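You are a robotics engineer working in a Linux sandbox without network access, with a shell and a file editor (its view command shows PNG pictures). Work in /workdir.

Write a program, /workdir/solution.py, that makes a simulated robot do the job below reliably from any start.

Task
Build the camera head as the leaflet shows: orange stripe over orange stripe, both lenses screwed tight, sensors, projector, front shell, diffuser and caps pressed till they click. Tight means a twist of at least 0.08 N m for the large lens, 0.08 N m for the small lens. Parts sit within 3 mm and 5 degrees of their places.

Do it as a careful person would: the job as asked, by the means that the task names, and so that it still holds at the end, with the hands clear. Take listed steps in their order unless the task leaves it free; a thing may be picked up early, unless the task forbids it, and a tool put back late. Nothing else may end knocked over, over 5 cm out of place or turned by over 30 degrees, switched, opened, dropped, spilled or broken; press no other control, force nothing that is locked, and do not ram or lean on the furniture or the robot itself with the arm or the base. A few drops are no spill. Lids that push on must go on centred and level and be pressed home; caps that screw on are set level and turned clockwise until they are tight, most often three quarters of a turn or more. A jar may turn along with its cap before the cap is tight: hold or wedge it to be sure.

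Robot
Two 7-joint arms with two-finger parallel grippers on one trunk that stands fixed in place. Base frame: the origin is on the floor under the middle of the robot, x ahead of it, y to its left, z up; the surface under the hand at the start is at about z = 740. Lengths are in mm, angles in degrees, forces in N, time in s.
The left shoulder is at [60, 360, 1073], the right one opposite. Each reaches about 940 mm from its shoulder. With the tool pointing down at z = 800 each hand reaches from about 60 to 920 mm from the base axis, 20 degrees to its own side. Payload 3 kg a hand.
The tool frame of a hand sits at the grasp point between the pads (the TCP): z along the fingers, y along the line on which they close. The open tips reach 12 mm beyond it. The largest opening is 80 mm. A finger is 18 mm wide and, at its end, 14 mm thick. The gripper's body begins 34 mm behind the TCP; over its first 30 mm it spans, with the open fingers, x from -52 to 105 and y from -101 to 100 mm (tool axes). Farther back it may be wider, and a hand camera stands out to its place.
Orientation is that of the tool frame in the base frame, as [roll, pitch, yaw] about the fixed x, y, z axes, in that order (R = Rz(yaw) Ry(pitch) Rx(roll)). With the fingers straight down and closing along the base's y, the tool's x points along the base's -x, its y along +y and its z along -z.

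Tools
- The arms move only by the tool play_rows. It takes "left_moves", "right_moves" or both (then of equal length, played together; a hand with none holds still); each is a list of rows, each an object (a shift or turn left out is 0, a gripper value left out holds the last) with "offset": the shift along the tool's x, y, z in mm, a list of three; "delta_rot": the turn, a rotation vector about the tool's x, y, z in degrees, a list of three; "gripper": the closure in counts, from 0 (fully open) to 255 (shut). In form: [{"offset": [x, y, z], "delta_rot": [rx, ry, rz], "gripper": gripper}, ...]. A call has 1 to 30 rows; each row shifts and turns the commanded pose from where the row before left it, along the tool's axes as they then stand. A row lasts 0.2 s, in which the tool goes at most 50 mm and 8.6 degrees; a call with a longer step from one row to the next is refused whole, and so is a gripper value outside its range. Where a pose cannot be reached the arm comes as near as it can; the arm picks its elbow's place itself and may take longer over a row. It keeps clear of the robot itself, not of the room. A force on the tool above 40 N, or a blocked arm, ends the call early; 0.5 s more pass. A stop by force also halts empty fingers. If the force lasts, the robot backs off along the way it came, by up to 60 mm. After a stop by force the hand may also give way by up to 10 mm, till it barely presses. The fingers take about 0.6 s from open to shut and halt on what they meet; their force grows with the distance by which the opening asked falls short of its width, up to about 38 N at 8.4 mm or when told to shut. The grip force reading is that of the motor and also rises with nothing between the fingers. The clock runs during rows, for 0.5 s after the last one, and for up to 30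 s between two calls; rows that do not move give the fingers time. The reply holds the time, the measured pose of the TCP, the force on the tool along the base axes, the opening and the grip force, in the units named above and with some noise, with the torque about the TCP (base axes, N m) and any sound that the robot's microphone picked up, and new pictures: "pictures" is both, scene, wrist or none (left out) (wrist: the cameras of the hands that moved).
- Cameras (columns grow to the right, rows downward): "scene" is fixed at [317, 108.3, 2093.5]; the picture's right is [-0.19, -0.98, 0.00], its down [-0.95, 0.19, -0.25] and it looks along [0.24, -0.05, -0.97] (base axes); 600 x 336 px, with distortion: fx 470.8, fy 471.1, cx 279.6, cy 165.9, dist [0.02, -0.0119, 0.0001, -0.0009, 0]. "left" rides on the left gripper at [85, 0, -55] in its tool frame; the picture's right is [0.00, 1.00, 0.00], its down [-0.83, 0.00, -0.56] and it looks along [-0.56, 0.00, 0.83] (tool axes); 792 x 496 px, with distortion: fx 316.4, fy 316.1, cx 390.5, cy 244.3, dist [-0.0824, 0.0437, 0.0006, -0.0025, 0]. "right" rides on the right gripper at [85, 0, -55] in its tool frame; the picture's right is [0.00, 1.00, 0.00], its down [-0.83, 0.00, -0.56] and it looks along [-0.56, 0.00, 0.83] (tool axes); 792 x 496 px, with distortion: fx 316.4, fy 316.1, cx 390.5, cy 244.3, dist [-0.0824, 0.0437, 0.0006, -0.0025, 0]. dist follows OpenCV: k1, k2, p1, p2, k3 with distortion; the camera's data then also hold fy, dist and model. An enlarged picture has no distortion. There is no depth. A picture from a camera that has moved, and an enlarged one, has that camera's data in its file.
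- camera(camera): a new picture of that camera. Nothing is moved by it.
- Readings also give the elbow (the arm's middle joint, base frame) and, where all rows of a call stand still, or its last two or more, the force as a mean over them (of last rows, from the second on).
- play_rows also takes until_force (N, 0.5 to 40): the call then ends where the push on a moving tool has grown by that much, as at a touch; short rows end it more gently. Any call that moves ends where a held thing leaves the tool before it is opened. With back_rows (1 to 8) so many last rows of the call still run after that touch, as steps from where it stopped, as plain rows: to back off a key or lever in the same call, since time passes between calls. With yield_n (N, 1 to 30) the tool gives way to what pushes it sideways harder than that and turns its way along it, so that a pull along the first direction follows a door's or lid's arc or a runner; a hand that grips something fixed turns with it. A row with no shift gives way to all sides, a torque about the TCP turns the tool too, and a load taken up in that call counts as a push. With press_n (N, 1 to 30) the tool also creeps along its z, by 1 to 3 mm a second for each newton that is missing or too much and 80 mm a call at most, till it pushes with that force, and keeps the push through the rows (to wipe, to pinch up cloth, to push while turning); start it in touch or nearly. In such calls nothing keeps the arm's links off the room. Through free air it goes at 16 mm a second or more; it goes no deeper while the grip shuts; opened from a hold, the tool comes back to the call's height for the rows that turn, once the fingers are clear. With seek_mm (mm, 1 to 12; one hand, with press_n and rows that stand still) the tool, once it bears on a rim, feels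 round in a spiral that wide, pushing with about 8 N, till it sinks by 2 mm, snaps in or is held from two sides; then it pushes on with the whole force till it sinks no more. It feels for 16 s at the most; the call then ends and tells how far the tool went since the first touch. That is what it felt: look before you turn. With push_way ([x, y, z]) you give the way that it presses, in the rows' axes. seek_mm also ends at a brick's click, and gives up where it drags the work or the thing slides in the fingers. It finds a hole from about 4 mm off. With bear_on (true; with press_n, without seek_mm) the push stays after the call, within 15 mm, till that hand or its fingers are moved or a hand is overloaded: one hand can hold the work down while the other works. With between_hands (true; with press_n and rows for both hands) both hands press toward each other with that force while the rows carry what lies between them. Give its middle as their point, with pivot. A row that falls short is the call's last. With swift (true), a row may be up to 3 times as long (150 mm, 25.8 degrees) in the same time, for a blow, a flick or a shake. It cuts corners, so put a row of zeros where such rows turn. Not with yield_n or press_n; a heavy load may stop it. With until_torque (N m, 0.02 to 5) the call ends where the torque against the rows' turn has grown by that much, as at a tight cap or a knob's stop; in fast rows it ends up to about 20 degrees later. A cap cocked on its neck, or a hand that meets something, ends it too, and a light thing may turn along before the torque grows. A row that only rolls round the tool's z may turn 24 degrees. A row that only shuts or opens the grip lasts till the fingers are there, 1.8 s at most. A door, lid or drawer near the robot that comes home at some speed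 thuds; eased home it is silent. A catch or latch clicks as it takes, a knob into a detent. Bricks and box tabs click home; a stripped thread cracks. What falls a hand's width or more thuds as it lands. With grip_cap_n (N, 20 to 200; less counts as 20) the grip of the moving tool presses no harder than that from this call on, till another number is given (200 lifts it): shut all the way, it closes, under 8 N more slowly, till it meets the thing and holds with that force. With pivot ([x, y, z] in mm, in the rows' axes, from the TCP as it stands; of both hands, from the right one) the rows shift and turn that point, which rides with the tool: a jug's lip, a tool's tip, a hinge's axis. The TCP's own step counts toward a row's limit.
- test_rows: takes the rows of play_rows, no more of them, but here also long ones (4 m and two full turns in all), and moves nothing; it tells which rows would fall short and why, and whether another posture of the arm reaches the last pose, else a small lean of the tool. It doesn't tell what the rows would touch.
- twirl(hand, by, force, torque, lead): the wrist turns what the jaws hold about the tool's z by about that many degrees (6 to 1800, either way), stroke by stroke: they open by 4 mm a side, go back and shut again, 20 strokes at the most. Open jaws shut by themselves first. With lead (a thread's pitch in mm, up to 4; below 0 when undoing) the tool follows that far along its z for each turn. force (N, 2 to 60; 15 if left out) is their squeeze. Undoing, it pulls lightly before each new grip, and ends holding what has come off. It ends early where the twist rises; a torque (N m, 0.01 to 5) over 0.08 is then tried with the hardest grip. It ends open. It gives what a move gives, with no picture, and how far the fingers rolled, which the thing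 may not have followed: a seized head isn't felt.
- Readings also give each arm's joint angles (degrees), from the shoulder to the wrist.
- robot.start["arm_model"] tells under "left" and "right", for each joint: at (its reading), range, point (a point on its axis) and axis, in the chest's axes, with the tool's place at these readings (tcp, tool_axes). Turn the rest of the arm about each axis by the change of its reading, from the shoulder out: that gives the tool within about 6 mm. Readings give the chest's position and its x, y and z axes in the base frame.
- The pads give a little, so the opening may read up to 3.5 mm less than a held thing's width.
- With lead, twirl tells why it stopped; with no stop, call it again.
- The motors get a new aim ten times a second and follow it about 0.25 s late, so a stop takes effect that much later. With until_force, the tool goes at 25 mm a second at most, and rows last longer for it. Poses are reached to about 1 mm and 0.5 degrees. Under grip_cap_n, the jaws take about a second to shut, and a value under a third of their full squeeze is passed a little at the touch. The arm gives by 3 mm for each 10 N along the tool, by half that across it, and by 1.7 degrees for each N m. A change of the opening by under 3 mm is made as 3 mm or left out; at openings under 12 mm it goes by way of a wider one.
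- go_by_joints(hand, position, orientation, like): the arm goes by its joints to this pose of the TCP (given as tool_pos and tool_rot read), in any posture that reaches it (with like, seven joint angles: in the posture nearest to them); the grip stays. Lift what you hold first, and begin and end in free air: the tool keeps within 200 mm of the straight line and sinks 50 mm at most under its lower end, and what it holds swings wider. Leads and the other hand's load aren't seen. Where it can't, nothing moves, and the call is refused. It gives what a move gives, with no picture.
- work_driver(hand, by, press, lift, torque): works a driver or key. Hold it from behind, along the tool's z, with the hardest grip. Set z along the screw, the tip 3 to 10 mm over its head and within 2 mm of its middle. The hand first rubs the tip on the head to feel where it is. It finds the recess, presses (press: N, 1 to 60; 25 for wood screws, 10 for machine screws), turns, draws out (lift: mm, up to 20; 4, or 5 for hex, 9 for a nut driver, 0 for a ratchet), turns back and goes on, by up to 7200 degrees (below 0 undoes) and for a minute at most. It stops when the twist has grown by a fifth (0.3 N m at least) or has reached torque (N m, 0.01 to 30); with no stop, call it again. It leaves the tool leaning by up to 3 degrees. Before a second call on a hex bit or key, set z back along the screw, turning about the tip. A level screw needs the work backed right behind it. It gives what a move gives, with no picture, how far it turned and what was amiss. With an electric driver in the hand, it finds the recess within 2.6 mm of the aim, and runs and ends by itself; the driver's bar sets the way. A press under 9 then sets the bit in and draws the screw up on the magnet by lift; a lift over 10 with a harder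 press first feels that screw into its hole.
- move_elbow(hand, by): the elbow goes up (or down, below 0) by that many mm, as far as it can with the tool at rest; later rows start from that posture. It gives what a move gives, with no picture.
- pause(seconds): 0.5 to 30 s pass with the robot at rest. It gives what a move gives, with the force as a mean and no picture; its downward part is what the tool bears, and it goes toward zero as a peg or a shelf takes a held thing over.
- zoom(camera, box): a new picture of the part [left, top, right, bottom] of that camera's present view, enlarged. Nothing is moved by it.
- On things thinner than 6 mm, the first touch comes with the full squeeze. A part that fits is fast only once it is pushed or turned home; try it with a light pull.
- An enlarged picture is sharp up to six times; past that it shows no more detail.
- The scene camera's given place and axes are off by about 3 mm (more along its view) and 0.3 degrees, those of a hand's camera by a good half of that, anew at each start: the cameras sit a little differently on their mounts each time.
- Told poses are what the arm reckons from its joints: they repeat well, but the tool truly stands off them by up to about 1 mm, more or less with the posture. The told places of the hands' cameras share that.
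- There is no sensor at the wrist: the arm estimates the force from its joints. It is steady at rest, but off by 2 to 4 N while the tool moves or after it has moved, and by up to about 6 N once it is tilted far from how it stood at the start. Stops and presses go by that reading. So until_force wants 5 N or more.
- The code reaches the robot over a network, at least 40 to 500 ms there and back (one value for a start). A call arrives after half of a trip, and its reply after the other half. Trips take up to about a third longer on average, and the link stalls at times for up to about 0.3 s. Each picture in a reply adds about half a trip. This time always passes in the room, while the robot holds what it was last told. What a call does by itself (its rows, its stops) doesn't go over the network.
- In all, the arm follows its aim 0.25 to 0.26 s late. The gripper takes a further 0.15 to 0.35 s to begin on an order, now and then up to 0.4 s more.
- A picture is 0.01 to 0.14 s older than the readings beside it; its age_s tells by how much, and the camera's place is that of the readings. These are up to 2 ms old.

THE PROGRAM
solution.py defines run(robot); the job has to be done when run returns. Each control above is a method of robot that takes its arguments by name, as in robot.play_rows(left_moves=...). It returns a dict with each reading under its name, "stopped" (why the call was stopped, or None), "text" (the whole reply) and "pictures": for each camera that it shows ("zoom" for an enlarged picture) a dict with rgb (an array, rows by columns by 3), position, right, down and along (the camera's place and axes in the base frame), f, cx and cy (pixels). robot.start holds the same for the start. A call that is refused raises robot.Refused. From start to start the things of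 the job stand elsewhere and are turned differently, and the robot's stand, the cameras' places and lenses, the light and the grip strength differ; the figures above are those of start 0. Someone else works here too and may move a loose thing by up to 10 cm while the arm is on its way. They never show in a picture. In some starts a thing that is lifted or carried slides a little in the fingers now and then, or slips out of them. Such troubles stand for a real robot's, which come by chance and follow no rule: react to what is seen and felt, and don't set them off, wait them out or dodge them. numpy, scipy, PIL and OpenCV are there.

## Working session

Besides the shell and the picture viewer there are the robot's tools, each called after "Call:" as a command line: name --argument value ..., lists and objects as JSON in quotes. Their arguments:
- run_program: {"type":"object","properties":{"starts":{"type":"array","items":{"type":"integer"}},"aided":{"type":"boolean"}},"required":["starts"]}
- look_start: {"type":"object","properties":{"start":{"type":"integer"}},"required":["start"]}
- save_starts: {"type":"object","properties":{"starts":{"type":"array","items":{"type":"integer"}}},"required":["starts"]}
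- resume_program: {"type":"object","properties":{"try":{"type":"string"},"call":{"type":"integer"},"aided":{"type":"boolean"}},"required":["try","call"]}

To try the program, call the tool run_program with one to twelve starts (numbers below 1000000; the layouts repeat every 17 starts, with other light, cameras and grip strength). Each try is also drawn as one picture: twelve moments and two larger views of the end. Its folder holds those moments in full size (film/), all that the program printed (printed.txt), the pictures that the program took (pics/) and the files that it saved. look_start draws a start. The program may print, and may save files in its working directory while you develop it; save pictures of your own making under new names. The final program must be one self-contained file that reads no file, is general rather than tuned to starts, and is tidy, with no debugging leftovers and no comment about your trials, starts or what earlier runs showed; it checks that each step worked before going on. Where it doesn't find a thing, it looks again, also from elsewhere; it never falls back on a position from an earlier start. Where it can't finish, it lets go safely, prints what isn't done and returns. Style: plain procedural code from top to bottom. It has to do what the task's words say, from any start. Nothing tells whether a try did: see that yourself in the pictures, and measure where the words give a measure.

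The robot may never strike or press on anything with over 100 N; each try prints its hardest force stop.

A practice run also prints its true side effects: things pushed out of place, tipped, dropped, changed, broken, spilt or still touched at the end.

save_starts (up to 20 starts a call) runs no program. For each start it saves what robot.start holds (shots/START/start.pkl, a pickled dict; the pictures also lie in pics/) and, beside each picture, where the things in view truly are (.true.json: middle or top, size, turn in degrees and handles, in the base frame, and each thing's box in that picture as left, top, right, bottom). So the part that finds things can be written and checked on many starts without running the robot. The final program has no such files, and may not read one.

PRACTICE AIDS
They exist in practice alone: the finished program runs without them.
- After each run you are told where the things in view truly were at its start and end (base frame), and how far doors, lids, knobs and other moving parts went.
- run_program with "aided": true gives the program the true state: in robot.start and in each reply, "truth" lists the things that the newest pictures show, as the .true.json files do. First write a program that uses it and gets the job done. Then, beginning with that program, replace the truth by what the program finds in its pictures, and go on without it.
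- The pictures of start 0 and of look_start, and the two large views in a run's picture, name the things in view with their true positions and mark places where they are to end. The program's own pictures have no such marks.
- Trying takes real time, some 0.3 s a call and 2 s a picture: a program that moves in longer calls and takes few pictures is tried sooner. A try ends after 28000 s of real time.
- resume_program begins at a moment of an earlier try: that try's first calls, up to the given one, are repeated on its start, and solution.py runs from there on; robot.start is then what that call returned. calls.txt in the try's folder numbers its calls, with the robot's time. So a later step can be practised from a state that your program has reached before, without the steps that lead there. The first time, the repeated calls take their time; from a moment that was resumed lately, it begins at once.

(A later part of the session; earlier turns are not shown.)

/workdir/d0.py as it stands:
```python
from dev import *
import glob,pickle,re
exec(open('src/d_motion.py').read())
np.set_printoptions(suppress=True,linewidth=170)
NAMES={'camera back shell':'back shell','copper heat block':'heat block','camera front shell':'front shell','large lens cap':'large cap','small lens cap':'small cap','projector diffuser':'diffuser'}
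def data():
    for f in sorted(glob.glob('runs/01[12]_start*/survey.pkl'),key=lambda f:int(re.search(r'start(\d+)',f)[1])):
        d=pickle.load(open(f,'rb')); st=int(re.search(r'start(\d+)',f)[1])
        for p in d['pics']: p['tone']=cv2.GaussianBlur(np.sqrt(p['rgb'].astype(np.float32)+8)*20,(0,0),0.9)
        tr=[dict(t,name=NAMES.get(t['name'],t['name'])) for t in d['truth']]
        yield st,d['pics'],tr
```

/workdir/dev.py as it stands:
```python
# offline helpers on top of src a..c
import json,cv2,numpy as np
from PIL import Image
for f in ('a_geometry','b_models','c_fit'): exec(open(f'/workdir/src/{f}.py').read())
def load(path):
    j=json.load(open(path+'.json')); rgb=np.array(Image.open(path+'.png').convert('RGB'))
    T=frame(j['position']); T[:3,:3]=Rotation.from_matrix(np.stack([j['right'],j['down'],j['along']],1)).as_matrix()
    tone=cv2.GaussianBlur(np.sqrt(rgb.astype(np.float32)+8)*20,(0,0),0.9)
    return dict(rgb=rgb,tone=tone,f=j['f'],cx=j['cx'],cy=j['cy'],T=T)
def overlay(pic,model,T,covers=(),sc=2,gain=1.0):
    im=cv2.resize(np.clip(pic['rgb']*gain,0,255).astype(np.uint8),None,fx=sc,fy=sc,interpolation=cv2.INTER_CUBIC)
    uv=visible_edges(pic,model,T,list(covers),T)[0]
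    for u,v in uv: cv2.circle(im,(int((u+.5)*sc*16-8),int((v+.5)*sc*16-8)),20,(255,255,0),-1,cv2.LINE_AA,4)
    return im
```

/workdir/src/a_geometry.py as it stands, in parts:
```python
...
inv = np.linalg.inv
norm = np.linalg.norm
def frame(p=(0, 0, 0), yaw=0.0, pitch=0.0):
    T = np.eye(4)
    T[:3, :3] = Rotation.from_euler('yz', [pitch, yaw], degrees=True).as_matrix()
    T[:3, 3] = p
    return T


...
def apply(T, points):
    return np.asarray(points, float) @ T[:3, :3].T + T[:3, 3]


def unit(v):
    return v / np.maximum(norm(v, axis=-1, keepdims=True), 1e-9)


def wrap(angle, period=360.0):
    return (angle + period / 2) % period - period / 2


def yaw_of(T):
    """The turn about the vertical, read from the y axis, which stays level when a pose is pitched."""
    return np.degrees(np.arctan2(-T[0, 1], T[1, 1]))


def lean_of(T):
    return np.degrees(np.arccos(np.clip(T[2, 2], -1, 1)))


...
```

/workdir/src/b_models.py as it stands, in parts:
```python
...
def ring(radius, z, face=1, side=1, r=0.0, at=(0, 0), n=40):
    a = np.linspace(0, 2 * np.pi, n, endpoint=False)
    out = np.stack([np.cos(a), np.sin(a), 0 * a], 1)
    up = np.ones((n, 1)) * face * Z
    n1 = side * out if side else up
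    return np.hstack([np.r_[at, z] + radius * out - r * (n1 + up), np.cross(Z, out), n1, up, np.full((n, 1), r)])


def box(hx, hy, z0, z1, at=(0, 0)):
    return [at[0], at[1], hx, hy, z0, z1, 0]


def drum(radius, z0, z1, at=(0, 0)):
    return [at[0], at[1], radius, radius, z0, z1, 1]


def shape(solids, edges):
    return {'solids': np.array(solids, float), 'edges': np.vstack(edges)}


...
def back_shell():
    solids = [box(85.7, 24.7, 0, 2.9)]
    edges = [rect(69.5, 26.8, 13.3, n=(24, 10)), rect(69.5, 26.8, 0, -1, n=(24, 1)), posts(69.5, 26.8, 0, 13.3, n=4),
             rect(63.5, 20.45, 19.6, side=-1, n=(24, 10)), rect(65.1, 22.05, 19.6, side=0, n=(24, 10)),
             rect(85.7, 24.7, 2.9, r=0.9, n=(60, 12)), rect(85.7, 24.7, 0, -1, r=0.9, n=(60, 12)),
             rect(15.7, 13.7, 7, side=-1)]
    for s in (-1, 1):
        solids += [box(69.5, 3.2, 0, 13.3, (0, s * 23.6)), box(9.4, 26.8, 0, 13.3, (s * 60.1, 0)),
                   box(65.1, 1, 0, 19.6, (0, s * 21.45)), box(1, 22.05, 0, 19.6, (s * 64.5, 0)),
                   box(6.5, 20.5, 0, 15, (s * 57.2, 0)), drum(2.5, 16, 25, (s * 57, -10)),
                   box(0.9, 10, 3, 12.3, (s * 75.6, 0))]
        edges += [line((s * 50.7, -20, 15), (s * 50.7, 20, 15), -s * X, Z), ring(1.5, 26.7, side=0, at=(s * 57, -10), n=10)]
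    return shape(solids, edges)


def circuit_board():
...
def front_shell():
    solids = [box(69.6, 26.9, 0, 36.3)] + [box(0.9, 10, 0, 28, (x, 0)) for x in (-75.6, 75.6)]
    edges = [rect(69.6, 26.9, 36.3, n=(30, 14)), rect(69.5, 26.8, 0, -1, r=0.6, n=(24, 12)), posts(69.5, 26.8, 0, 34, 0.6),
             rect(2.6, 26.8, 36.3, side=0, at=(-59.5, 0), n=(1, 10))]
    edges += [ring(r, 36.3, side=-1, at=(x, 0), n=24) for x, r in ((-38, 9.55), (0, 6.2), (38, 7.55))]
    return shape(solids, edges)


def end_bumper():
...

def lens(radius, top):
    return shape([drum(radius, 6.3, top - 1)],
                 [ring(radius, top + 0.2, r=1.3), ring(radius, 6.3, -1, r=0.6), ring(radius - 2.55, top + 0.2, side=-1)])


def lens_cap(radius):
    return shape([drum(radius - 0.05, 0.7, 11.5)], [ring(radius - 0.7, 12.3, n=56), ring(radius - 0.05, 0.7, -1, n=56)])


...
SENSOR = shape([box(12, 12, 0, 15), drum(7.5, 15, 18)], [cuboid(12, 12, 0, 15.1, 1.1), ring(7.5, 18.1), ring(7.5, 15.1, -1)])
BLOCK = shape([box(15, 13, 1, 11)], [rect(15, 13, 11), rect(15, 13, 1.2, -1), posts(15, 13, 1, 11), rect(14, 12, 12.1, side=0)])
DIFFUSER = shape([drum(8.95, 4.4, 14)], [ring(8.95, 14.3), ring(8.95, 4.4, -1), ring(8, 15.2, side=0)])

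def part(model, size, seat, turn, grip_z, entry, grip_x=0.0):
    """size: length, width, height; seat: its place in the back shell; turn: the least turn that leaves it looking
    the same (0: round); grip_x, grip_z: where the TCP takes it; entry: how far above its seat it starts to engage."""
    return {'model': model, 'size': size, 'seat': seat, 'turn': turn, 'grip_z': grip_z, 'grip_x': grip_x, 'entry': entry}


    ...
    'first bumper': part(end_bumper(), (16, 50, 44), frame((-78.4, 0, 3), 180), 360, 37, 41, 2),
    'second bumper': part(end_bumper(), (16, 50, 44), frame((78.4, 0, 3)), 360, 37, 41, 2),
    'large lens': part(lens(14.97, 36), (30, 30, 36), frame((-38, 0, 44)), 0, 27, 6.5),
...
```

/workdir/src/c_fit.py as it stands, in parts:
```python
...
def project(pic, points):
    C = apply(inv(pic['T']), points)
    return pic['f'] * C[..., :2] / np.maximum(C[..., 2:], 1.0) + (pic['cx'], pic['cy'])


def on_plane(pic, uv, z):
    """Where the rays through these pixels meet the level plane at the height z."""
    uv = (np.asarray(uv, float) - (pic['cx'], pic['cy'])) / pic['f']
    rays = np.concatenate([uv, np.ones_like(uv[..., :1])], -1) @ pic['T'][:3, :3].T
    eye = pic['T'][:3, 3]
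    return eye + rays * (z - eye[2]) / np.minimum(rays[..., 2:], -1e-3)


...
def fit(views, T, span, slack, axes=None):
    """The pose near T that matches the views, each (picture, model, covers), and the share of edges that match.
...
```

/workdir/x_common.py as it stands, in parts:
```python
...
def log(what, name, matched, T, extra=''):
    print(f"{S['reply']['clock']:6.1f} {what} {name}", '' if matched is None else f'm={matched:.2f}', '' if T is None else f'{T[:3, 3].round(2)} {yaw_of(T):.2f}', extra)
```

View /workdir/pics/a.png

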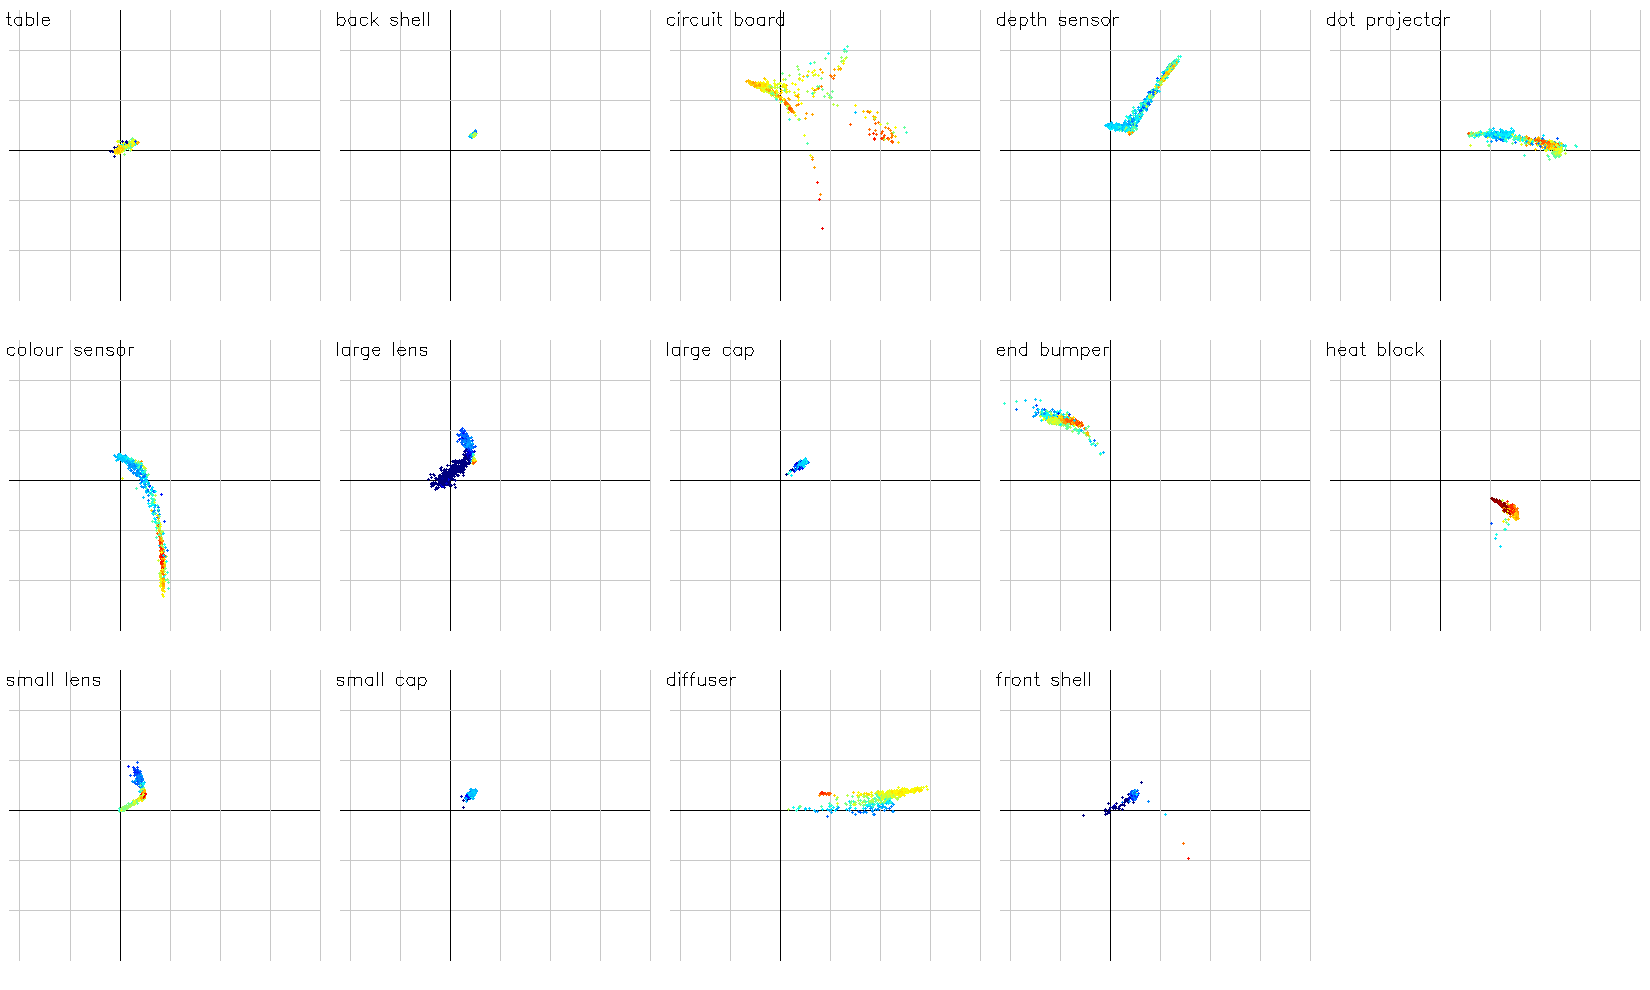

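```bash
cd /workdir; python3 - <<'EOF'
s=open('src/b_models.py').read()
s=s.replace('''def lens(radius, top):
    return shape([drum(radius, 6.3, top - 1)],
                 [ring(radius, top + 0.2, r=1.3), ring(radius, 6.3, -1, r=0.6), ring(radius - 2.55, top + 0.2, side=-1)])
''','''def lens(radius, top, thread):
    return shape([drum(radius, 6.3, top - 1), drum(thread, 0, 6.3)],
                 [ring(radius, top + 0.2, r=1.3), ring(radius, 6.3, -1, r=0.6), ring(radius - 2.55, top + 0.2, side=-1),
                  ring(thread, 0, -1, r=0.8, n=20)])
''')
s=s.replace("solids = [box(69.6, 26.9, 0, 36.3)] + [box(0.9, 10, 0, 28, (x, 0)) for x in (-75.6, 75.6)]","solids = [box(69.6, 26.9, 0, 36.3)] + [box(1.5, 10, 0, 29, (x, 0)) for x in (-74.9, 74.9)]")
s=s.replace("box(0.9, 10, 3, 12.3, (s * 75.6, 0))","box(1.5, 10, 3, 12.3, (s * 74.9, 0))")
s=s[:s.index('def part(model')]+'''def outline(model):
    """Corner points that span the model's solids."""
    points = []
    for x, y, hx, hy, z0, z1, is_round in model['solids']:
        a = np.radians(np.arange(0, 360, 22.5) if is_round else np.arange(45, 360, 90))
        xy = np.stack([hx * np.cos(a), hy * np.sin(a)], 1) * (1 if is_round else np.sqrt(2)) + (x, y)
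        points += [np.c_[xy, np.full(len(xy), z)] for z in (z0, z1)]
    return np.vstack(points)


def part(model, colour, size, turn, grip_z, base=None, seat=(0, 0, 0), entry=0.0, push=0.0, mark=None):
    """size: length, width, height; turn: the least turn that leaves its looks the same (0: round); grip_z: how high
    the TCP takes it; base: the part that takes it up; seat: x, z and yaw of its place in the back shell; entry: how
    far above its seat it meets that part; push: the force under which it clicks; mark: the colour at its -x end."""
    return {'model': model, 'outline': outline(model), 'colour': colour, 'size': size, 'turn': turn, 'grip_z': grip_z,
            'base': base, 'seat': frame((seat[0], 0, seat[1]), seat[2]), 'entry': entry, 'push': push, 'mark': mark}


PARTS = {
    'back shell': part(back_shell(), 'grey', (172, 54, 27), 360, 16, mark='orange'),
    'heat block': part(BLOCK, 'orange', (30, 26, 12), 180, 17, 'back shell', (0, 3, 0), 4),
    'circuit board': part(circuit_board(), 'blue', (125, 36, 15), 360, 14.5, 'back shell', (0, 15, 0), 12, mark='purple'),
    'depth sensor': part(SENSOR, 'purple', (24, 24, 18), 90, 17, 'circuit board', (-38, 23, 0), 7, 22),
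    'colour sensor': part(SENSOR, 'yellow', (24, 24, 18), 90, 17, 'circuit board', (38, 23, 0), 7, 22),
    'dot projector': part(SENSOR, 'red', (24, 24, 18), 90, 17, 'circuit board', (0, 23, 0), 7, 22),
    'front shell': part(front_shell(), 'grey', (153, 54, 36), 360, 27, 'back shell', (0, 13.7, 0), 6, 30, mark='orange'),
    'first bumper': part(end_bumper(), 'blue', (16, 50, 44), 360, 37, 'front shell', (-78, 3, 180), 42),
    'second bumper': part(end_bumper(), 'blue', (16, 50, 44), 360, 37, 'front shell', (78, 3, 0), 42),
    'large lens': part(lens(14.97, 36, 9), 'grey', (30, 30, 36), 0, 27, 'front shell', (-38, 44, 0), 6),
    'small lens': part(lens(12, 30, 7), 'grey', (24, 24, 30), 0, 23, 'front shell', (38, 44, 0), 6),
    'diffuser': part(DIFFUSER, 'red', (18, 18, 15), 0, 18, 'front shell', (0, 46, 0), 4, 15),
    'large cap': part(lens_cap(18), 'grey', (36, 36, 12), 0, 14, 'large lens', (-38, 74, 0), 6, 12),
    'small cap': part(lens_cap(15), 'grey', (30, 30, 12), 0, 14, 'small lens', (38, 68, 0), 6, 12),
}


'''
open('src/b_models.py','w').write(s)
EOF
cat > src/c_see.py <<'EOF'
# ---------------------------------------------------------------- finding the parts in a picture

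HUES = {'yellow': (-110, -66), 'orange': (-66, -24), 'red': (-24, 25), 'purple': (25, 88), 'blue': (112, 180)}


def colour_masks(pic):
    """Where the picture shows each hue, white paper, and anything at all but the green table."""
    level = np.log(cv2.GaussianBlur(pic['rgb'].astype(np.float32), (0, 0), 0.8) + 6)
    tint = level[..., ::2] - level[..., 1:2]
    green = (tint[..., 0] < -0.15) & (tint[..., 1] < -0.07) & (tint[..., 0] > -0.5)
    table = np.median(level[green], 0) if green.mean() > 0.02 else np.log([98.0, 126, 107])
    tint -= table[::2] - table[1]
    light = level.max(2) - table[1]
    chroma = tint - (0.24, 0.15)
    hue, vivid = np.degrees(np.arctan2(chroma[..., 1], chroma[..., 0])), norm(chroma, axis=2) > 0.17
    masks = {name: vivid & (light > -1.1) & (low <= hue) & (hue < high) for name, (low, high) in HUES.items()}
    masks['white'] = ~vivid & (light > 0.1)
    rough = np.abs(light - cv2.GaussianBlur(light, (0, 0), 2))
    masks['thing'] = (norm(cv2.GaussianBlur(tint, (0, 0), 0.8), axis=2) > 0.14) | (light < -0.95) | (cv2.blur(rough, (3, 3)) > 0.07)
    return masks


def pieces(mask, least):
    """The connected pieces of the mask, with small gaps closed, each as the (column, row) of its pixels."""
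    mask = cv2.morphologyEx(mask.astype(np.uint8), cv2.MORPH_CLOSE, np.ones((3, 3)))
    count, labels, stats, _ = cv2.connectedComponentsWithStats(mask)
    return [np.argwhere(labels == i)[:, ::-1] for i in range(1, count) if stats[i, cv2.CC_STAT_AREA] >= least]


def hull(uv):
    return cv2.convexHull(np.asarray(uv, np.float32))[:, 0]


def centre(polygon):
    m = cv2.moments(polygon)
    return np.array([m['m10'], m['m01']]) / max(m['m00'], 1e-6)


def mask_of(pic, solids, T, grow=0.0):
    mask = np.zeros(pic['rgb'].shape[:2], np.uint8)
    for solid in solids + grow * np.array([0, 0, 1, 1, -1, 1, 0]):
        cv2.fillConvexPoly(mask, hull(np.clip(project(pic, apply(T, outline({'solids': [solid]}))), -9999, 9999)).astype(int), 1)
    return mask > 0


def rests(name):
    """The ways in which the part can rest on the table, as poses about a point under its middle; upright first."""
    length, _, height = PARTS[name]['size']
    lying = [frame((-height / 2, 0, length / 2), 0, 90)] if 'lens' in name else []
    return [frame()] + lying


def match_outline(pic, polygon, name, rest, table):
    """The pose in which the part's outline best covers the polygon, and by what share the two overlap."""
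    points = apply(rest, PARTS[name]['outline'])
    z = table + points[:, 2].mean()
    goal, area = on_plane(pic, centre(polygon), z), cv2.contourArea(polygon)

    def tried(yaw):
        T = frame((*goal[:2], table), yaw)
        for _ in range(2):
            T[:3, 3] += goal - on_plane(pic, centre(hull(project(pic, apply(T, points)))), z)
        seen = hull(project(pic, apply(T, points)))
        common = cv2.intersectConvexConvex(seen, polygon)[0]
        return common / (area + cv2.contourArea(seen) - common), yaw, T @ rest

    if not 0.4 < area / cv2.contourArea(hull(project(pic, points + (*goal[:2], table)))) < 2.5:
        return 0.0, frame()
    period = min(PARTS[name]['turn'], 180) if rest[2, 2] > 0.9 else 360
    best = max(map(tried, np.arange(0, period + 1, 10)), key=lambda t: t[0])
    if period:
        best = max(map(tried, best[1] + np.arange(-6, 7, 1.5)), key=lambda t: t[0])
    return best[0], best[2]


def by_its_mark(pic, masks, polygon, name, T):
    """T, or T turned end for end, so that the part's coloured mark is at its -x end; None if no mark shows."""
    uv = np.argwhere(masks[PARTS[name]['mark']])[:, ::-1]
    uv = uv[np.array([cv2.pointPolygonTest(polygon, (float(u), float(v)), True) > -1 for u, v in uv], bool)]
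    x = apply(inv(T), on_plane(pic, uv, T[2, 3] + PARTS[name]['size'][2] / 2))[:, 0]
    behind, ahead = (x < -25).sum(), (x > 25).sum()
    if max(behind, ahead) < 6 + 3 * min(behind, ahead):
        return None
    return T if behind > ahead else T @ frame(yaw=180)


def patches(pic, masks, table):
    """The outlines of the things that stand free on the table, each with its colour."""
    hand = mask_of(pic, *pic['fingers'], 2)
    height, width = hand.shape
    for uv in pieces(masks['thing'] | hand, 60):
        at = uv[:, 1], uv[:, 0]
        if (uv < 2).any() or (uv > (width - 3, height - 3)).any() or hand[at].any():
            continue
        whole, inside = hull(uv), np.zeros_like(hand)
        inside[at] = True
        shares = {colour: masks[colour][at].mean() for colour in HUES}
        main = max(shares, key=shares.get)
        yield whole, main if shares[main] > 0.22 else 'grey'
        tinted = np.zeros_like(hand)
        for colour in HUES:
            for piece in pieces(inside & masks[colour], 150):
                if cv2.contourArea(hull(piece)) < 0.6 * cv2.contourArea(whole):
                    tinted |= mask_near(piece, hand.shape)
                    yield hull(piece), colour
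        if tinted.any():
            for piece in pieces(cv2.morphologyEx((inside & ~tinted).astype(np.uint8), cv2.MORPH_OPEN, np.ones((5, 5))), 150):
                yield hull(piece), 'grey'


def mask_near(uv, size):
    return cv2.dilate(cv2.fillConvexPoly(np.zeros(size, np.uint8), hull(uv).astype(int), 1), np.ones((3, 3))) > 0


def sightings(pic, table):
    """The parts that the picture shows, as (score, name, pose)."""
    masks = colour_masks(pic)
    out = []
    for polygon, colour in patches(pic, masks, table):
        found = []
        for name in PARTS:
            if PARTS[name]['colour'] == colour and name != 'second bumper':
                for rest in rests(name):
                    overlap, T = match_outline(pic, polygon, name, rest, table)
                    if overlap > 0.62 and PARTS[name]['mark']:
                        T = by_its_mark(pic, masks, polygon, name, T)
                    if overlap > 0.62 and T is not None:
                        T, matched = fit_on_table(pic, name, T, [pic['fingers']], 2, 5)
                        found.append((overlap * matched, name, T, overlap, matched))
        if found:
            out.append(sorted(found, key=lambda f: -f[0]))
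    return out


def fit_on_table(pic, name, T, covers, shift, turn):
    """Fits a part that rests on something level: it may be shifted and turned, and a little higher or lower."""
    p = PARTS[name]
    turn = turn if p['turn'] or lean_of(T) > 45 else 0
    axes = frame(apply(T, (0, 0, p['size'][2] / 2)))
    return fit([(pic, p['model'], covers)], T, (shift, shift, 0, 0, 0, turn), (shift, shift, 0.3, 0.01, 0.01, turn + 0.01), axes)


EOF
sed -i "s/for f in ('a_geometry','b_models','c_fit')/for f in ('a_geometry','b_models','c_fit','c_see')/" dev.py
cat > d2.py <<'EOF'
from d0 import *
import time,sys
t0=time.time(); rows=[]; vis=[]
for st,pics,tr in data():
    seen={i:[] for i,t in enumerate(tr) if t['name'] in PARTS or t['name']=='end bumper'}
    for k,p in enumerate(pics):
        for f in sightings(p,740.0):
            sc,name,T,io,m=f[0]; c=apply(T,(0,0,PARTS[name]['size'][2]/2))
            i=min(seen,key=lambda i:norm(c[:2]-tr[i]['centre'][:2])); t=tr[i]; d=norm(c[:2]-t['centre'][:2])
            ok=(t['name']==name or 'bumper' in name and 'bumper' in t['name']) and d<6 and (lean_of(T)>45)==(t['name']=='small lens' and t['centre'][2]<753)
            per=180 if 'bumper' in name else PARTS[name]['turn']
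            dy=wrap(yaw_of(T)-t['yaw'],per) if per else 0
            ok&=abs(dy)<8
            second=f[1][0] if len(f)>1 else 0
            if ok: seen[i].append(sc); rows.append((name,io,m,d,abs(dy),sc-second))
            elif sc>.4: print('WRONG',st,k,name,t['name'],'d',round(d),'dy',round(dy),[(g[1],round(g[3],2),round(g[4],2)) for g in f[:3]])
    for i,v in seen.items():
        if len(v)<1 or max(v)<.65: print('weak',st,tr[i]['name'],np.round(v,2))
for n in PARTS:
    a=np.array([r[1:] for r in rows if r[0]==n])
    if len(a): print(f'{n:14}',len(a),'iou',np.percentile(a[:,0],[0,10,50]).round(2),'m',np.percentile(a[:,1],[0,10,50]).round(2),'d',a[:,2].max().round(1),'yaw',a[:,3].max().round(1),'margin',np.percentile(a[:,4],[0,10,50]).round(2))
print(time.time()-t0)
EOF
python3 d2.py
```

```text
WRONG 0 0 large lens large lens d 1 dy 0 [('large lens', 0.8, np.float64(0.87)), ('large lens', 0.81, np.float64(0.84)), ('large cap', 0.68, np.float64(0.54))]
WRONG 0 2 small cap small lens d 15 dy 0 [('small cap', 0.74, np.float64(0.55)), ('small lens', 0.7, np.float64(0.47))]
WRONG 0 3 small cap small lens d 4 dy 0 [('small cap', 0.74, np.float64(0.76)), ('small lens', 0.83, np.float64(0.51)), ('small lens', 0.72, np.float64(0.52))]
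WRONG 1 3 small cap small lens d 3 dy 0 [('small cap', 0.92, np.float64(0.63)), ('large lens', 0.93, np.float64(0.6)), ('small lens', 0.84, np.float64(0.62))]
WRONG 1 4 depth sensor depth sensor d 7 dy 1 [('depth sensor', 0.76, np.float64(0.86))]
WRONG 1 4 large lens large lens d 7 dy 0 [('large lens', 0.79, np.float64(0.89)), ('large lens', 0.78, np.float64(0.62)), ('large cap', 0.63, np.float64(0.45))]
WRONG 1 5 dot projector dot projector d 11 dy 2 [('dot projector', 0.88, np.float64(0.9))]
WRONG 1 5 depth sensor depth sensor d 7 dy -4 [('depth sensor', 0.81, np.float64(0.95))]
WRONG 1 5 large lens large lens d 7 dy 0 [('large lens', 0.69, np.float64(0.97)), ('large lens', 0.67, np.float64(0.49))]
WRONG 1 5 first bumper end bumper d 8 dy 0 [('first bumper', 0.89, np.float64(0.94))]
weak 1 small lens [0.5]
WRONG 3 2 heat block heat block d 8 dy -1 [('heat block', 0.86, np.float64(0.95))]
WRONG 3 2 diffuser diffuser d 9 dy 0 [('diffuser', 0.64, np.float64(0.96)), ('dot projector', 0.69, np.float64(0.47))]
WRONG 3 2 diffuser diffuser d 8 dy 0 [('diffuser', 0.73, np.float64(0.96))]
WRONG 4 4 small cap small lens d 3 dy 0 [('small cap', 0.95, np.float64(0.77)), ('large cap', 0.73, np.float64(0.87)), ('small lens', 0.71, np.float64(0.87))]
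WRONG 4 5 front shell front shell d 25 dy 0 [('front shell', 0.78, np.float64(0.52)), ('back shell', 0.7, np.float64(0.45))]
weak 4 end bumper [0.6]
weak 4 large lens [0.57]
weak 4 small lens [0.56]
WRONG 5 2 heat block heat block d 3 dy -88 [('heat block', 0.83, np.float64(0.58))]
WRONG 5 3 large cap large lens d 4 dy 0 [('large cap', 0.95, np.float64(0.69)), ('large lens', 0.88, np.float64(0.7)), ('small cap', 0.7, np.float64(0.7))]
WRONG 5 4 small cap small lens d 4 dy 0 [('small cap', 0.86, np.float64(0.73)), ('small lens', 0.9, np.float64(0.66)), ('large cap', 0.76, np.float64(0.74))]
WRONG 5 5 small lens small lens d 11 dy 0 [('small lens', 0.87, np.float64(0.8)), ('small lens', 0.92, np.float64(0.62)), ('small cap', 0.79, np.float64(0.69))]
WRONG 6 2 large lens small cap d 32 dy 0 [('large lens', 0.84, np.float64(0.56)), ('large lens', 0.64, np.float64(0.51))]
WRONG 6 4 heat block heat block d 6 dy -89 [('heat block', 0.86, np.float64(0.56))]
WRONG 6 5 heat block heat block d 6 dy 1 [('heat block', 0.85, np.float64(0.95))]
WRONG 7 0 heat block heat block d 2 dy 89 [('heat block', 0.81, np.float64(0.72))]
WRONG 9 4 small cap small lens d 2 dy 0 [('small cap', 0.82, np.float64(0.66)), ('small lens', 0.74, np.float64(0.65)), ('large lens', 0.65, np.float64(0.73))]
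weak 9 small lens [0.58]
WRONG 10 2 small lens front shell d 70 dy 0 [('small lens', 0.63, np.float64(0.65))]
WRONG 10 2 small lens small lens d 6 dy 0 [('small lens', 0.85, np.float64(0.61)), ('small cap', 0.74, np.float64(0.61)), ('large cap', 0.69, np.float64(0.6))]
WRONG 10 5 small cap small lens d 3 dy 0 [('small cap', 0.71, np.float64(0.73)), ('small lens', 0.74, np.float64(0.61)), ('small lens', 0.83, np.float64(0.54))]
weak 10 small lens [0.46 0.52]
WRONG 11 4 dot projector dot projector d 6 dy -2 [('dot projector', 0.89, np.float64(0.94))]
WRONG 11 5 heat block heat block d 3 dy 89 [('heat block', 0.79, np.float64(0.72))]
WRONG 11 5 dot projector dot projector d 7 dy 0 [('dot projector', 0.85, np.float64(0.98))]
WRONG 12 4 small cap small lens d 3 dy 0 [('small cap', 0.95, np.float64(0.79)), ('small lens', 0.7, np.float64(0.89)), ('large lens', 0.89, np.float64(0.66))]
WRONG 12 5 front shell front shell d 17 dy 0 [('front shell', 0.79, np.float64(0.55)), ('back shell', 0.68, np.float64(0.43))]
weak 12 small lens [0.55]
WRONG 14 5 front shell front shell d 9 dy 0 [('front shell', 0.83, np.float64(0.51)), ('back shell', 0.69, np.float64(0.31))]
WRONG 15 0 large lens large lens d 7 dy 0 [('large lens', 0.75, np.float64(0.94)), ('large lens', 0.73, np.float64(0.65))]
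WRONG 15 1 first bumper end bumper d 6 dy 0 [('first bumper', 0.89, np.float64(0.84))]
WRONG 15 2 large cap large cap d 8 dy 0 [('large cap', 0.7, np.float64(0.98)), ('large lens', 0.89, np.float64(0.44)), ('large lens', 0.71, np.float64(0.41))]
WRONG 15 2 large lens large lens d 9 dy 0 [('large lens', 0.67, np.float64(0.96)), ('large lens', 0.64, np.float64(0.49))]
WRONG 15 2 small cap small cap d 11 dy 0 [('small cap', 0.65, np.float64(0.98)), ('large cap', 0.86, np.float64(0.64)), ('large lens', 0.87, np.float64(0.55))]
WRONG 15 3 small cap small lens d 4 dy 0 [('small cap', 0.92, np.float64(0.65)), ('small lens', 0.83, np.float64(0.67)), ('small lens', 0.83, np.float64(0.66))]
WRONG 15 5 colour sensor colour sensor d 6 dy 5 [('colour sensor', 0.92, np.float64(0.88))]
weak 15 small lens [0.6]
WRONG 16 0 large lens large lens d 2 dy 0 [('large lens', 0.8, np.float64(0.75)), ('large lens', 0.82, np.float64(0.71)), ('large cap', 0.67, np.float64(0.38))]
WRONG 16 2 back shell back shell d 6 dy 0 [('back shell', 0.96, np.float64(0.86)), ('front shell', 0.74, np.float64(0.51))]
WRONG 16 4 front shell back shell d 33 dy 0 [('front shell', 0.78, np.float64(0.58)), ('back shell', 0.63, np.float64(0.63))]
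weak 16 end bumper [0.53 0.6 ]
back shell     33 iou [0.93 0.95 0.97] m [0.78 0.83 0.89] d 5.4 yaw 0.7 margin [0.28 0.33 0.44]
heat block     56 iou [0.68 0.8  0.86] m [0.76 0.86 0.92] d 5.6 yaw 5.8 margin [0.58 0.7  0.78]
circuit board  35 iou [0.87 0.88 0.92] m [0.75 0.81 0.9 ] d 4.1 yaw 0.9 margin [0.69 0.75 0.82]
depth sensor   78 iou [0.78 0.85 0.89] m [0.74 0.91 0.96] d 5.6 yaw 4.7 margin [0.64 0.81 0.86]
colour sensor  47 iou [0.71 0.75 0.83] m [0.8  0.89 0.94] d 5.5 yaw 5.2 margin [0.63 0.69 0.79]
dot projector  60 iou [0.76 0.79 0.86] m [0.89 0.92 0.97] d 5.2 yaw 3.8 margin [0.69 0.76 0.83]
front shell    23 iou [0.92 0.94 0.95] m [0.74 0.84 0.94] d 4.6 yaw 1.0 margin [0.41 0.47 0.54]
first bumper   79 iou [0.75 0.84 0.93] m [0.63 0.74 0.93] d 5.9 yaw 1.6 margin [0.53 0.66 0.85]
large lens     41 iou [0.68 0.71 0.76] m [0.58 0.77 0.91] d 5.7 yaw 0.0 margin [0.   0.03 0.17]
small lens     24 iou [0.62 0.66 0.81] m [0.55 0.66 0.85] d 5.0 yaw 0.0 margin [0.02 0.03 0.09]
diffuser       49 iou [0.66 0.74 0.8 ] m [0.69 0.86 0.95] d 5.8 yaw 0.0 margin [0.27 0.57 0.75]
large cap      54 iou [0.69 0.72 0.8 ] m [0.94 0.96 0.98] d 5.9 yaw 0.0 margin [0.21 0.24 0.34]
small cap      37 iou [0.65 0.67 0.79] m [0.92 0.96 0.98] d 5.8 yaw 0.0 margin [0.12 0.15 0.26]
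29.13219380378723
```

```bash
cd /workdir; cat > d3.py <<'EOF'
from d0 import *
import sys
tiles=[]
for st,pics,tr in data():
    for k in (3,4):
        p=pics[k]; M=colour_masks(p)
        for t in tr:
            if t['name']==sys.argv[1]:
                u,v=project(p,np.array(t['centre'])).astype(int)
                if 30<u<760 and 30<v<466 and not M['thing'][v-30:v+30,u-30:u+30].mean()>.7:
                    im=cv2.resize(p['rgb'][v-30:v+30,u-30:u+30],None,fx=3,fy=3,interpolation=cv2.INTER_CUBIC)
                    m=cv2.resize(M['thing'][v-30:v+30,u-30:u+30].astype(np.uint8),None,fx=3,fy=3,interpolation=0)
                    cv2.drawContours(im,cv2.findContours(m,cv2.RETR_LIST,1)[0],-1,(255,255,0),1); tiles.append(im)
tiles=tiles[:24]
while len(tiles)%8: tiles.append(tiles[0]*0)
Image.fromarray(np.vstack([np.hstack(tiles[i:i+8]) for i in range(0,len(tiles),8)])).save('pics/a.png')
EOF
python3 d3.py 'small lens'
```

```text
(no output)
```

View /workdir/pics/a.png

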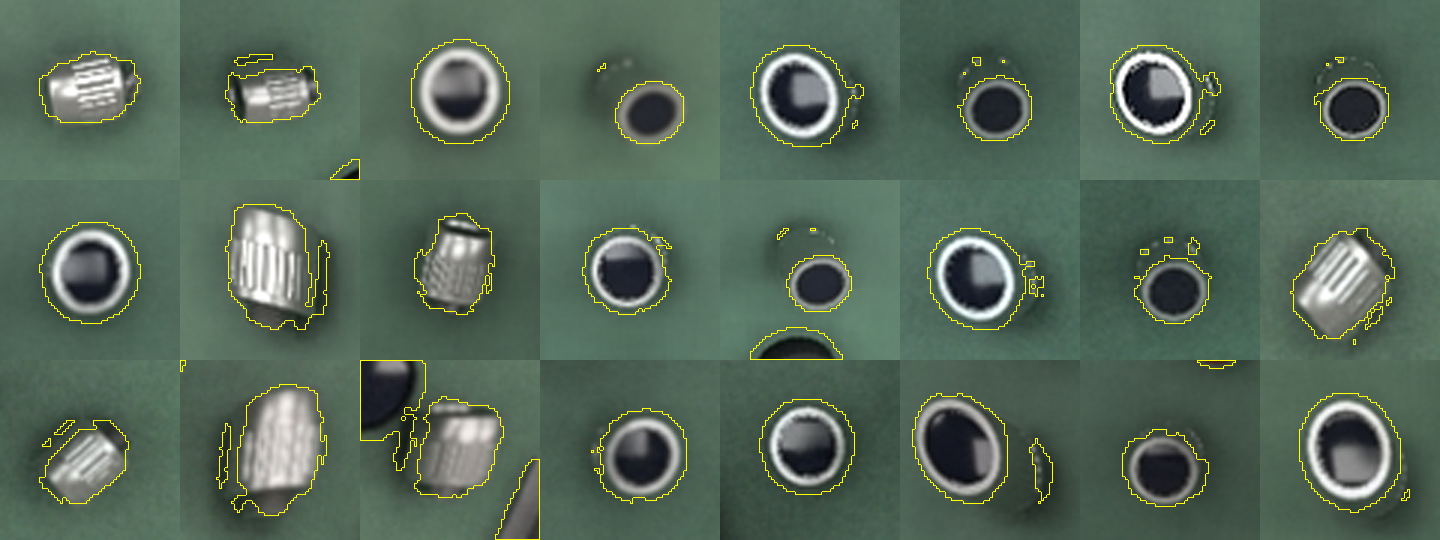

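```bash
cd /workdir; python3 - <<'EOF'
s=open('src/c_see.py').read()
s=s.replace('''    rough = np.abs(light - cv2.GaussianBlur(light, (0, 0), 2))
    masks['thing'] = (norm(cv2.GaussianBlur(tint, (0, 0), 0.8), axis=2) > 0.14) | (light < -0.95) | (cv2.blur(rough, (3, 3)) > 0.07)
''','''    masks['dark'] = light < -0.45
    masks['thing'] = (norm(cv2.GaussianBlur(tint, (0, 0), 0.6), axis=2) > 0.16) | (light < -1.05) | (light > 0.45)
''')
s=s.replace('''        yield whole, main if shares[main] > 0.22 else 'grey'
''','''        yield whole, main if shares[main] > 0.22 else shade(pic, masks, whole, table)
''')
s=s.replace('''                yield hull(piece), 'grey'
''','''                yield hull(piece), shade(pic, masks, hull(piece), table)
''')
s=s.replace('''def patches(''','''def shade(pic, masks, polygon, table):
    """Tells things without a hue apart: the big shells are grey, small things black or silver by their rim."""
    if cv2.contourArea(on_plane(pic, polygon, table)[:, :2].astype(np.float32)) > 4000:
        return 'grey'
    middle = centre(polygon)
    rim = np.zeros(masks['dark'].shape, np.uint8)
    for share, value in ((0.92, 1), (0.76, 0)):
        cv2.fillConvexPoly(rim, np.rint(middle + share * (polygon - middle)).astype(int), value)
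    return 'black' if masks['dark'][rim > 0].mean() > 0.6 else 'silver'


def patches(''')
s=s.replace('''    points = apply(rest, PARTS[name]['outline'])
''','''    points = apply(rest, PARTS[name]['outline'])
    if PARTS[name]['colour'] == 'silver' and rest[2, 2] > 0.9:
        points = points[points[:, 2] > points[:, 2].max() - 1]  # its sides mirror the table
''')
s=s.replace("if 'lens' in name else []","if name == 'small lens' else []")
s=s.replace('''        whole, inside =''','''        if unit(on_plane(pic, uv.mean(0), table) - pic['T'][:3, 3])[2] > -0.66:
            continue
        whole, inside =''')
open('src/c_see.py','w').write(s)
s=open('src/b_models.py').read()
s=s.replace("9), 'grey', (30, 30, 36)","9), 'black', (30, 30, 36)").replace("7), 'grey', (24, 24, 30)","7), 'silver', (24, 24, 30)").replace("(18), 'grey'","(18), 'black'").replace("(15), 'grey'","(15), 'black'")
open('src/b_models.py','w').write(s)
EOF
sed -i 's/round(g\[4\],2)/round(float(g[4]),2)/; s/and d<6/and d<9/' d2.py; python3 d2.py
```

```text
weak 0 small lens [0.62 0.51]
WRONG 4 3 small cap large lens d 3 dy 0 [('small cap', 0.97, 0.86), ('large lens', 0.86, 0.73), ('large cap', 0.7, 0.56)]
weak 4 back shell []
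weak 4 end bumper [0.64]
WRONG 5 3 small cap large lens d 4 dy 0 [('small cap', 0.97, 0.62), ('large lens', 0.81, 0.71), ('large cap', 0.72, 0.67)]
weak 5 back shell []
weak 5 small lens [0.59 0.6  0.5 ]
WRONG 7 3 small cap large lens d 6 dy 0 [('small cap', 0.95, 0.82), ('large lens', 0.86, 0.77), ('large cap', 0.73, 0.56)]
weak 10 small lens [0.38 0.52 0.6  0.42]
WRONG 11 3 small cap large lens d 3 dy 0 [('small cap', 0.98, 0.85), ('large lens', 0.81, 0.73), ('large cap', 0.71, 0.45)]
WRONG 12 4 small cap large lens d 4 dy 0 [('small cap', 0.97, 0.64), ('large lens', 0.81, 0.6), ('large cap', 0.72, 0.55)]
WRONG 12 5 back shell front shell d 41 dy 1 [('back shell', 0.76, 0.58), ('front shell', 0.64, 0.42)]
weak 12 back shell []
WRONG 13 3 small cap large lens d 8 dy 0 [('small cap', 0.97, 0.89), ('large lens', 0.81, 0.72), ('large cap', 0.72, 0.6)]
WRONG 15 3 small cap large lens d 7 dy 0 [('small cap', 0.86, 0.96), ('large lens', 0.82, 0.89), ('large cap', 0.79, 0.64)]
WRONG 16 4 front shell back shell d 30 dy 0 [('front shell', 0.81, 0.57), ('back shell', 0.66, 0.62)]
weak 16 end bumper [0.57 0.62]
weak 16 large lens [0.52 0.65]
back shell     24 iou [0.94 0.94 0.97] m [0.81 0.83 0.9 ] d 6.1 yaw 0.8 margin [0.31 0.33 0.42]
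heat block     46 iou [0.73 0.88 0.92] m [0.79 0.86 0.92] d 4.2 yaw 1.8 margin [0.62 0.78 0.85]
circuit board  30 iou [0.9  0.91 0.94] m [0.74 0.81 0.89] d 4.1 yaw 0.9 margin [0.72 0.79 0.83]
depth sensor   52 iou [0.85 0.89 0.93] m [0.75 0.91 0.96] d 5.0 yaw 2.3 margin [0.67 0.83 0.89]
colour sensor  33 iou [0.8  0.83 0.87] m [0.8  0.89 0.95] d 4.5 yaw 2.4 margin [0.69 0.76 0.82]
dot projector  40 iou [0.79 0.83 0.88] m [0.89 0.92 0.98] d 5.2 yaw 3.9 margin [0.72 0.81 0.86]
front shell    23 iou [0.88 0.9  0.93] m [0.73 0.78 0.9 ] d 3.7 yaw 1.0 margin [0.35 0.41 0.52]
first bumper   63 iou [0.84 0.89 0.94] m [0.64 0.73 0.93] d 4.2 yaw 1.0 margin [0.57 0.67 0.87]
large lens     29 iou [0.81 0.86 0.88] m [0.6  0.83 0.93] d 7.1 yaw 0.0 margin [0.03 0.06 0.31]
small lens     36 iou [0.73 0.77 0.94] m [0.48 0.67 0.83] d 7.5 yaw 0.0 margin [0.04 0.19 0.41]
diffuser       35 iou [0.79 0.82 0.85] m [0.72 0.86 0.95] d 5.1 yaw 0.0 margin [0.63 0.72 0.8 ]
large cap      38 iou [0.79 0.82 0.85] m [0.95 0.96 0.99] d 4.5 yaw 0.0 margin [0.21 0.25 0.34]
small cap      31 iou [0.73 0.76 0.82] m [0.92 0.96 0.98] d 4.5 yaw 0.0 margin [0.31 0.47 0.75]
19.98420548439026
```

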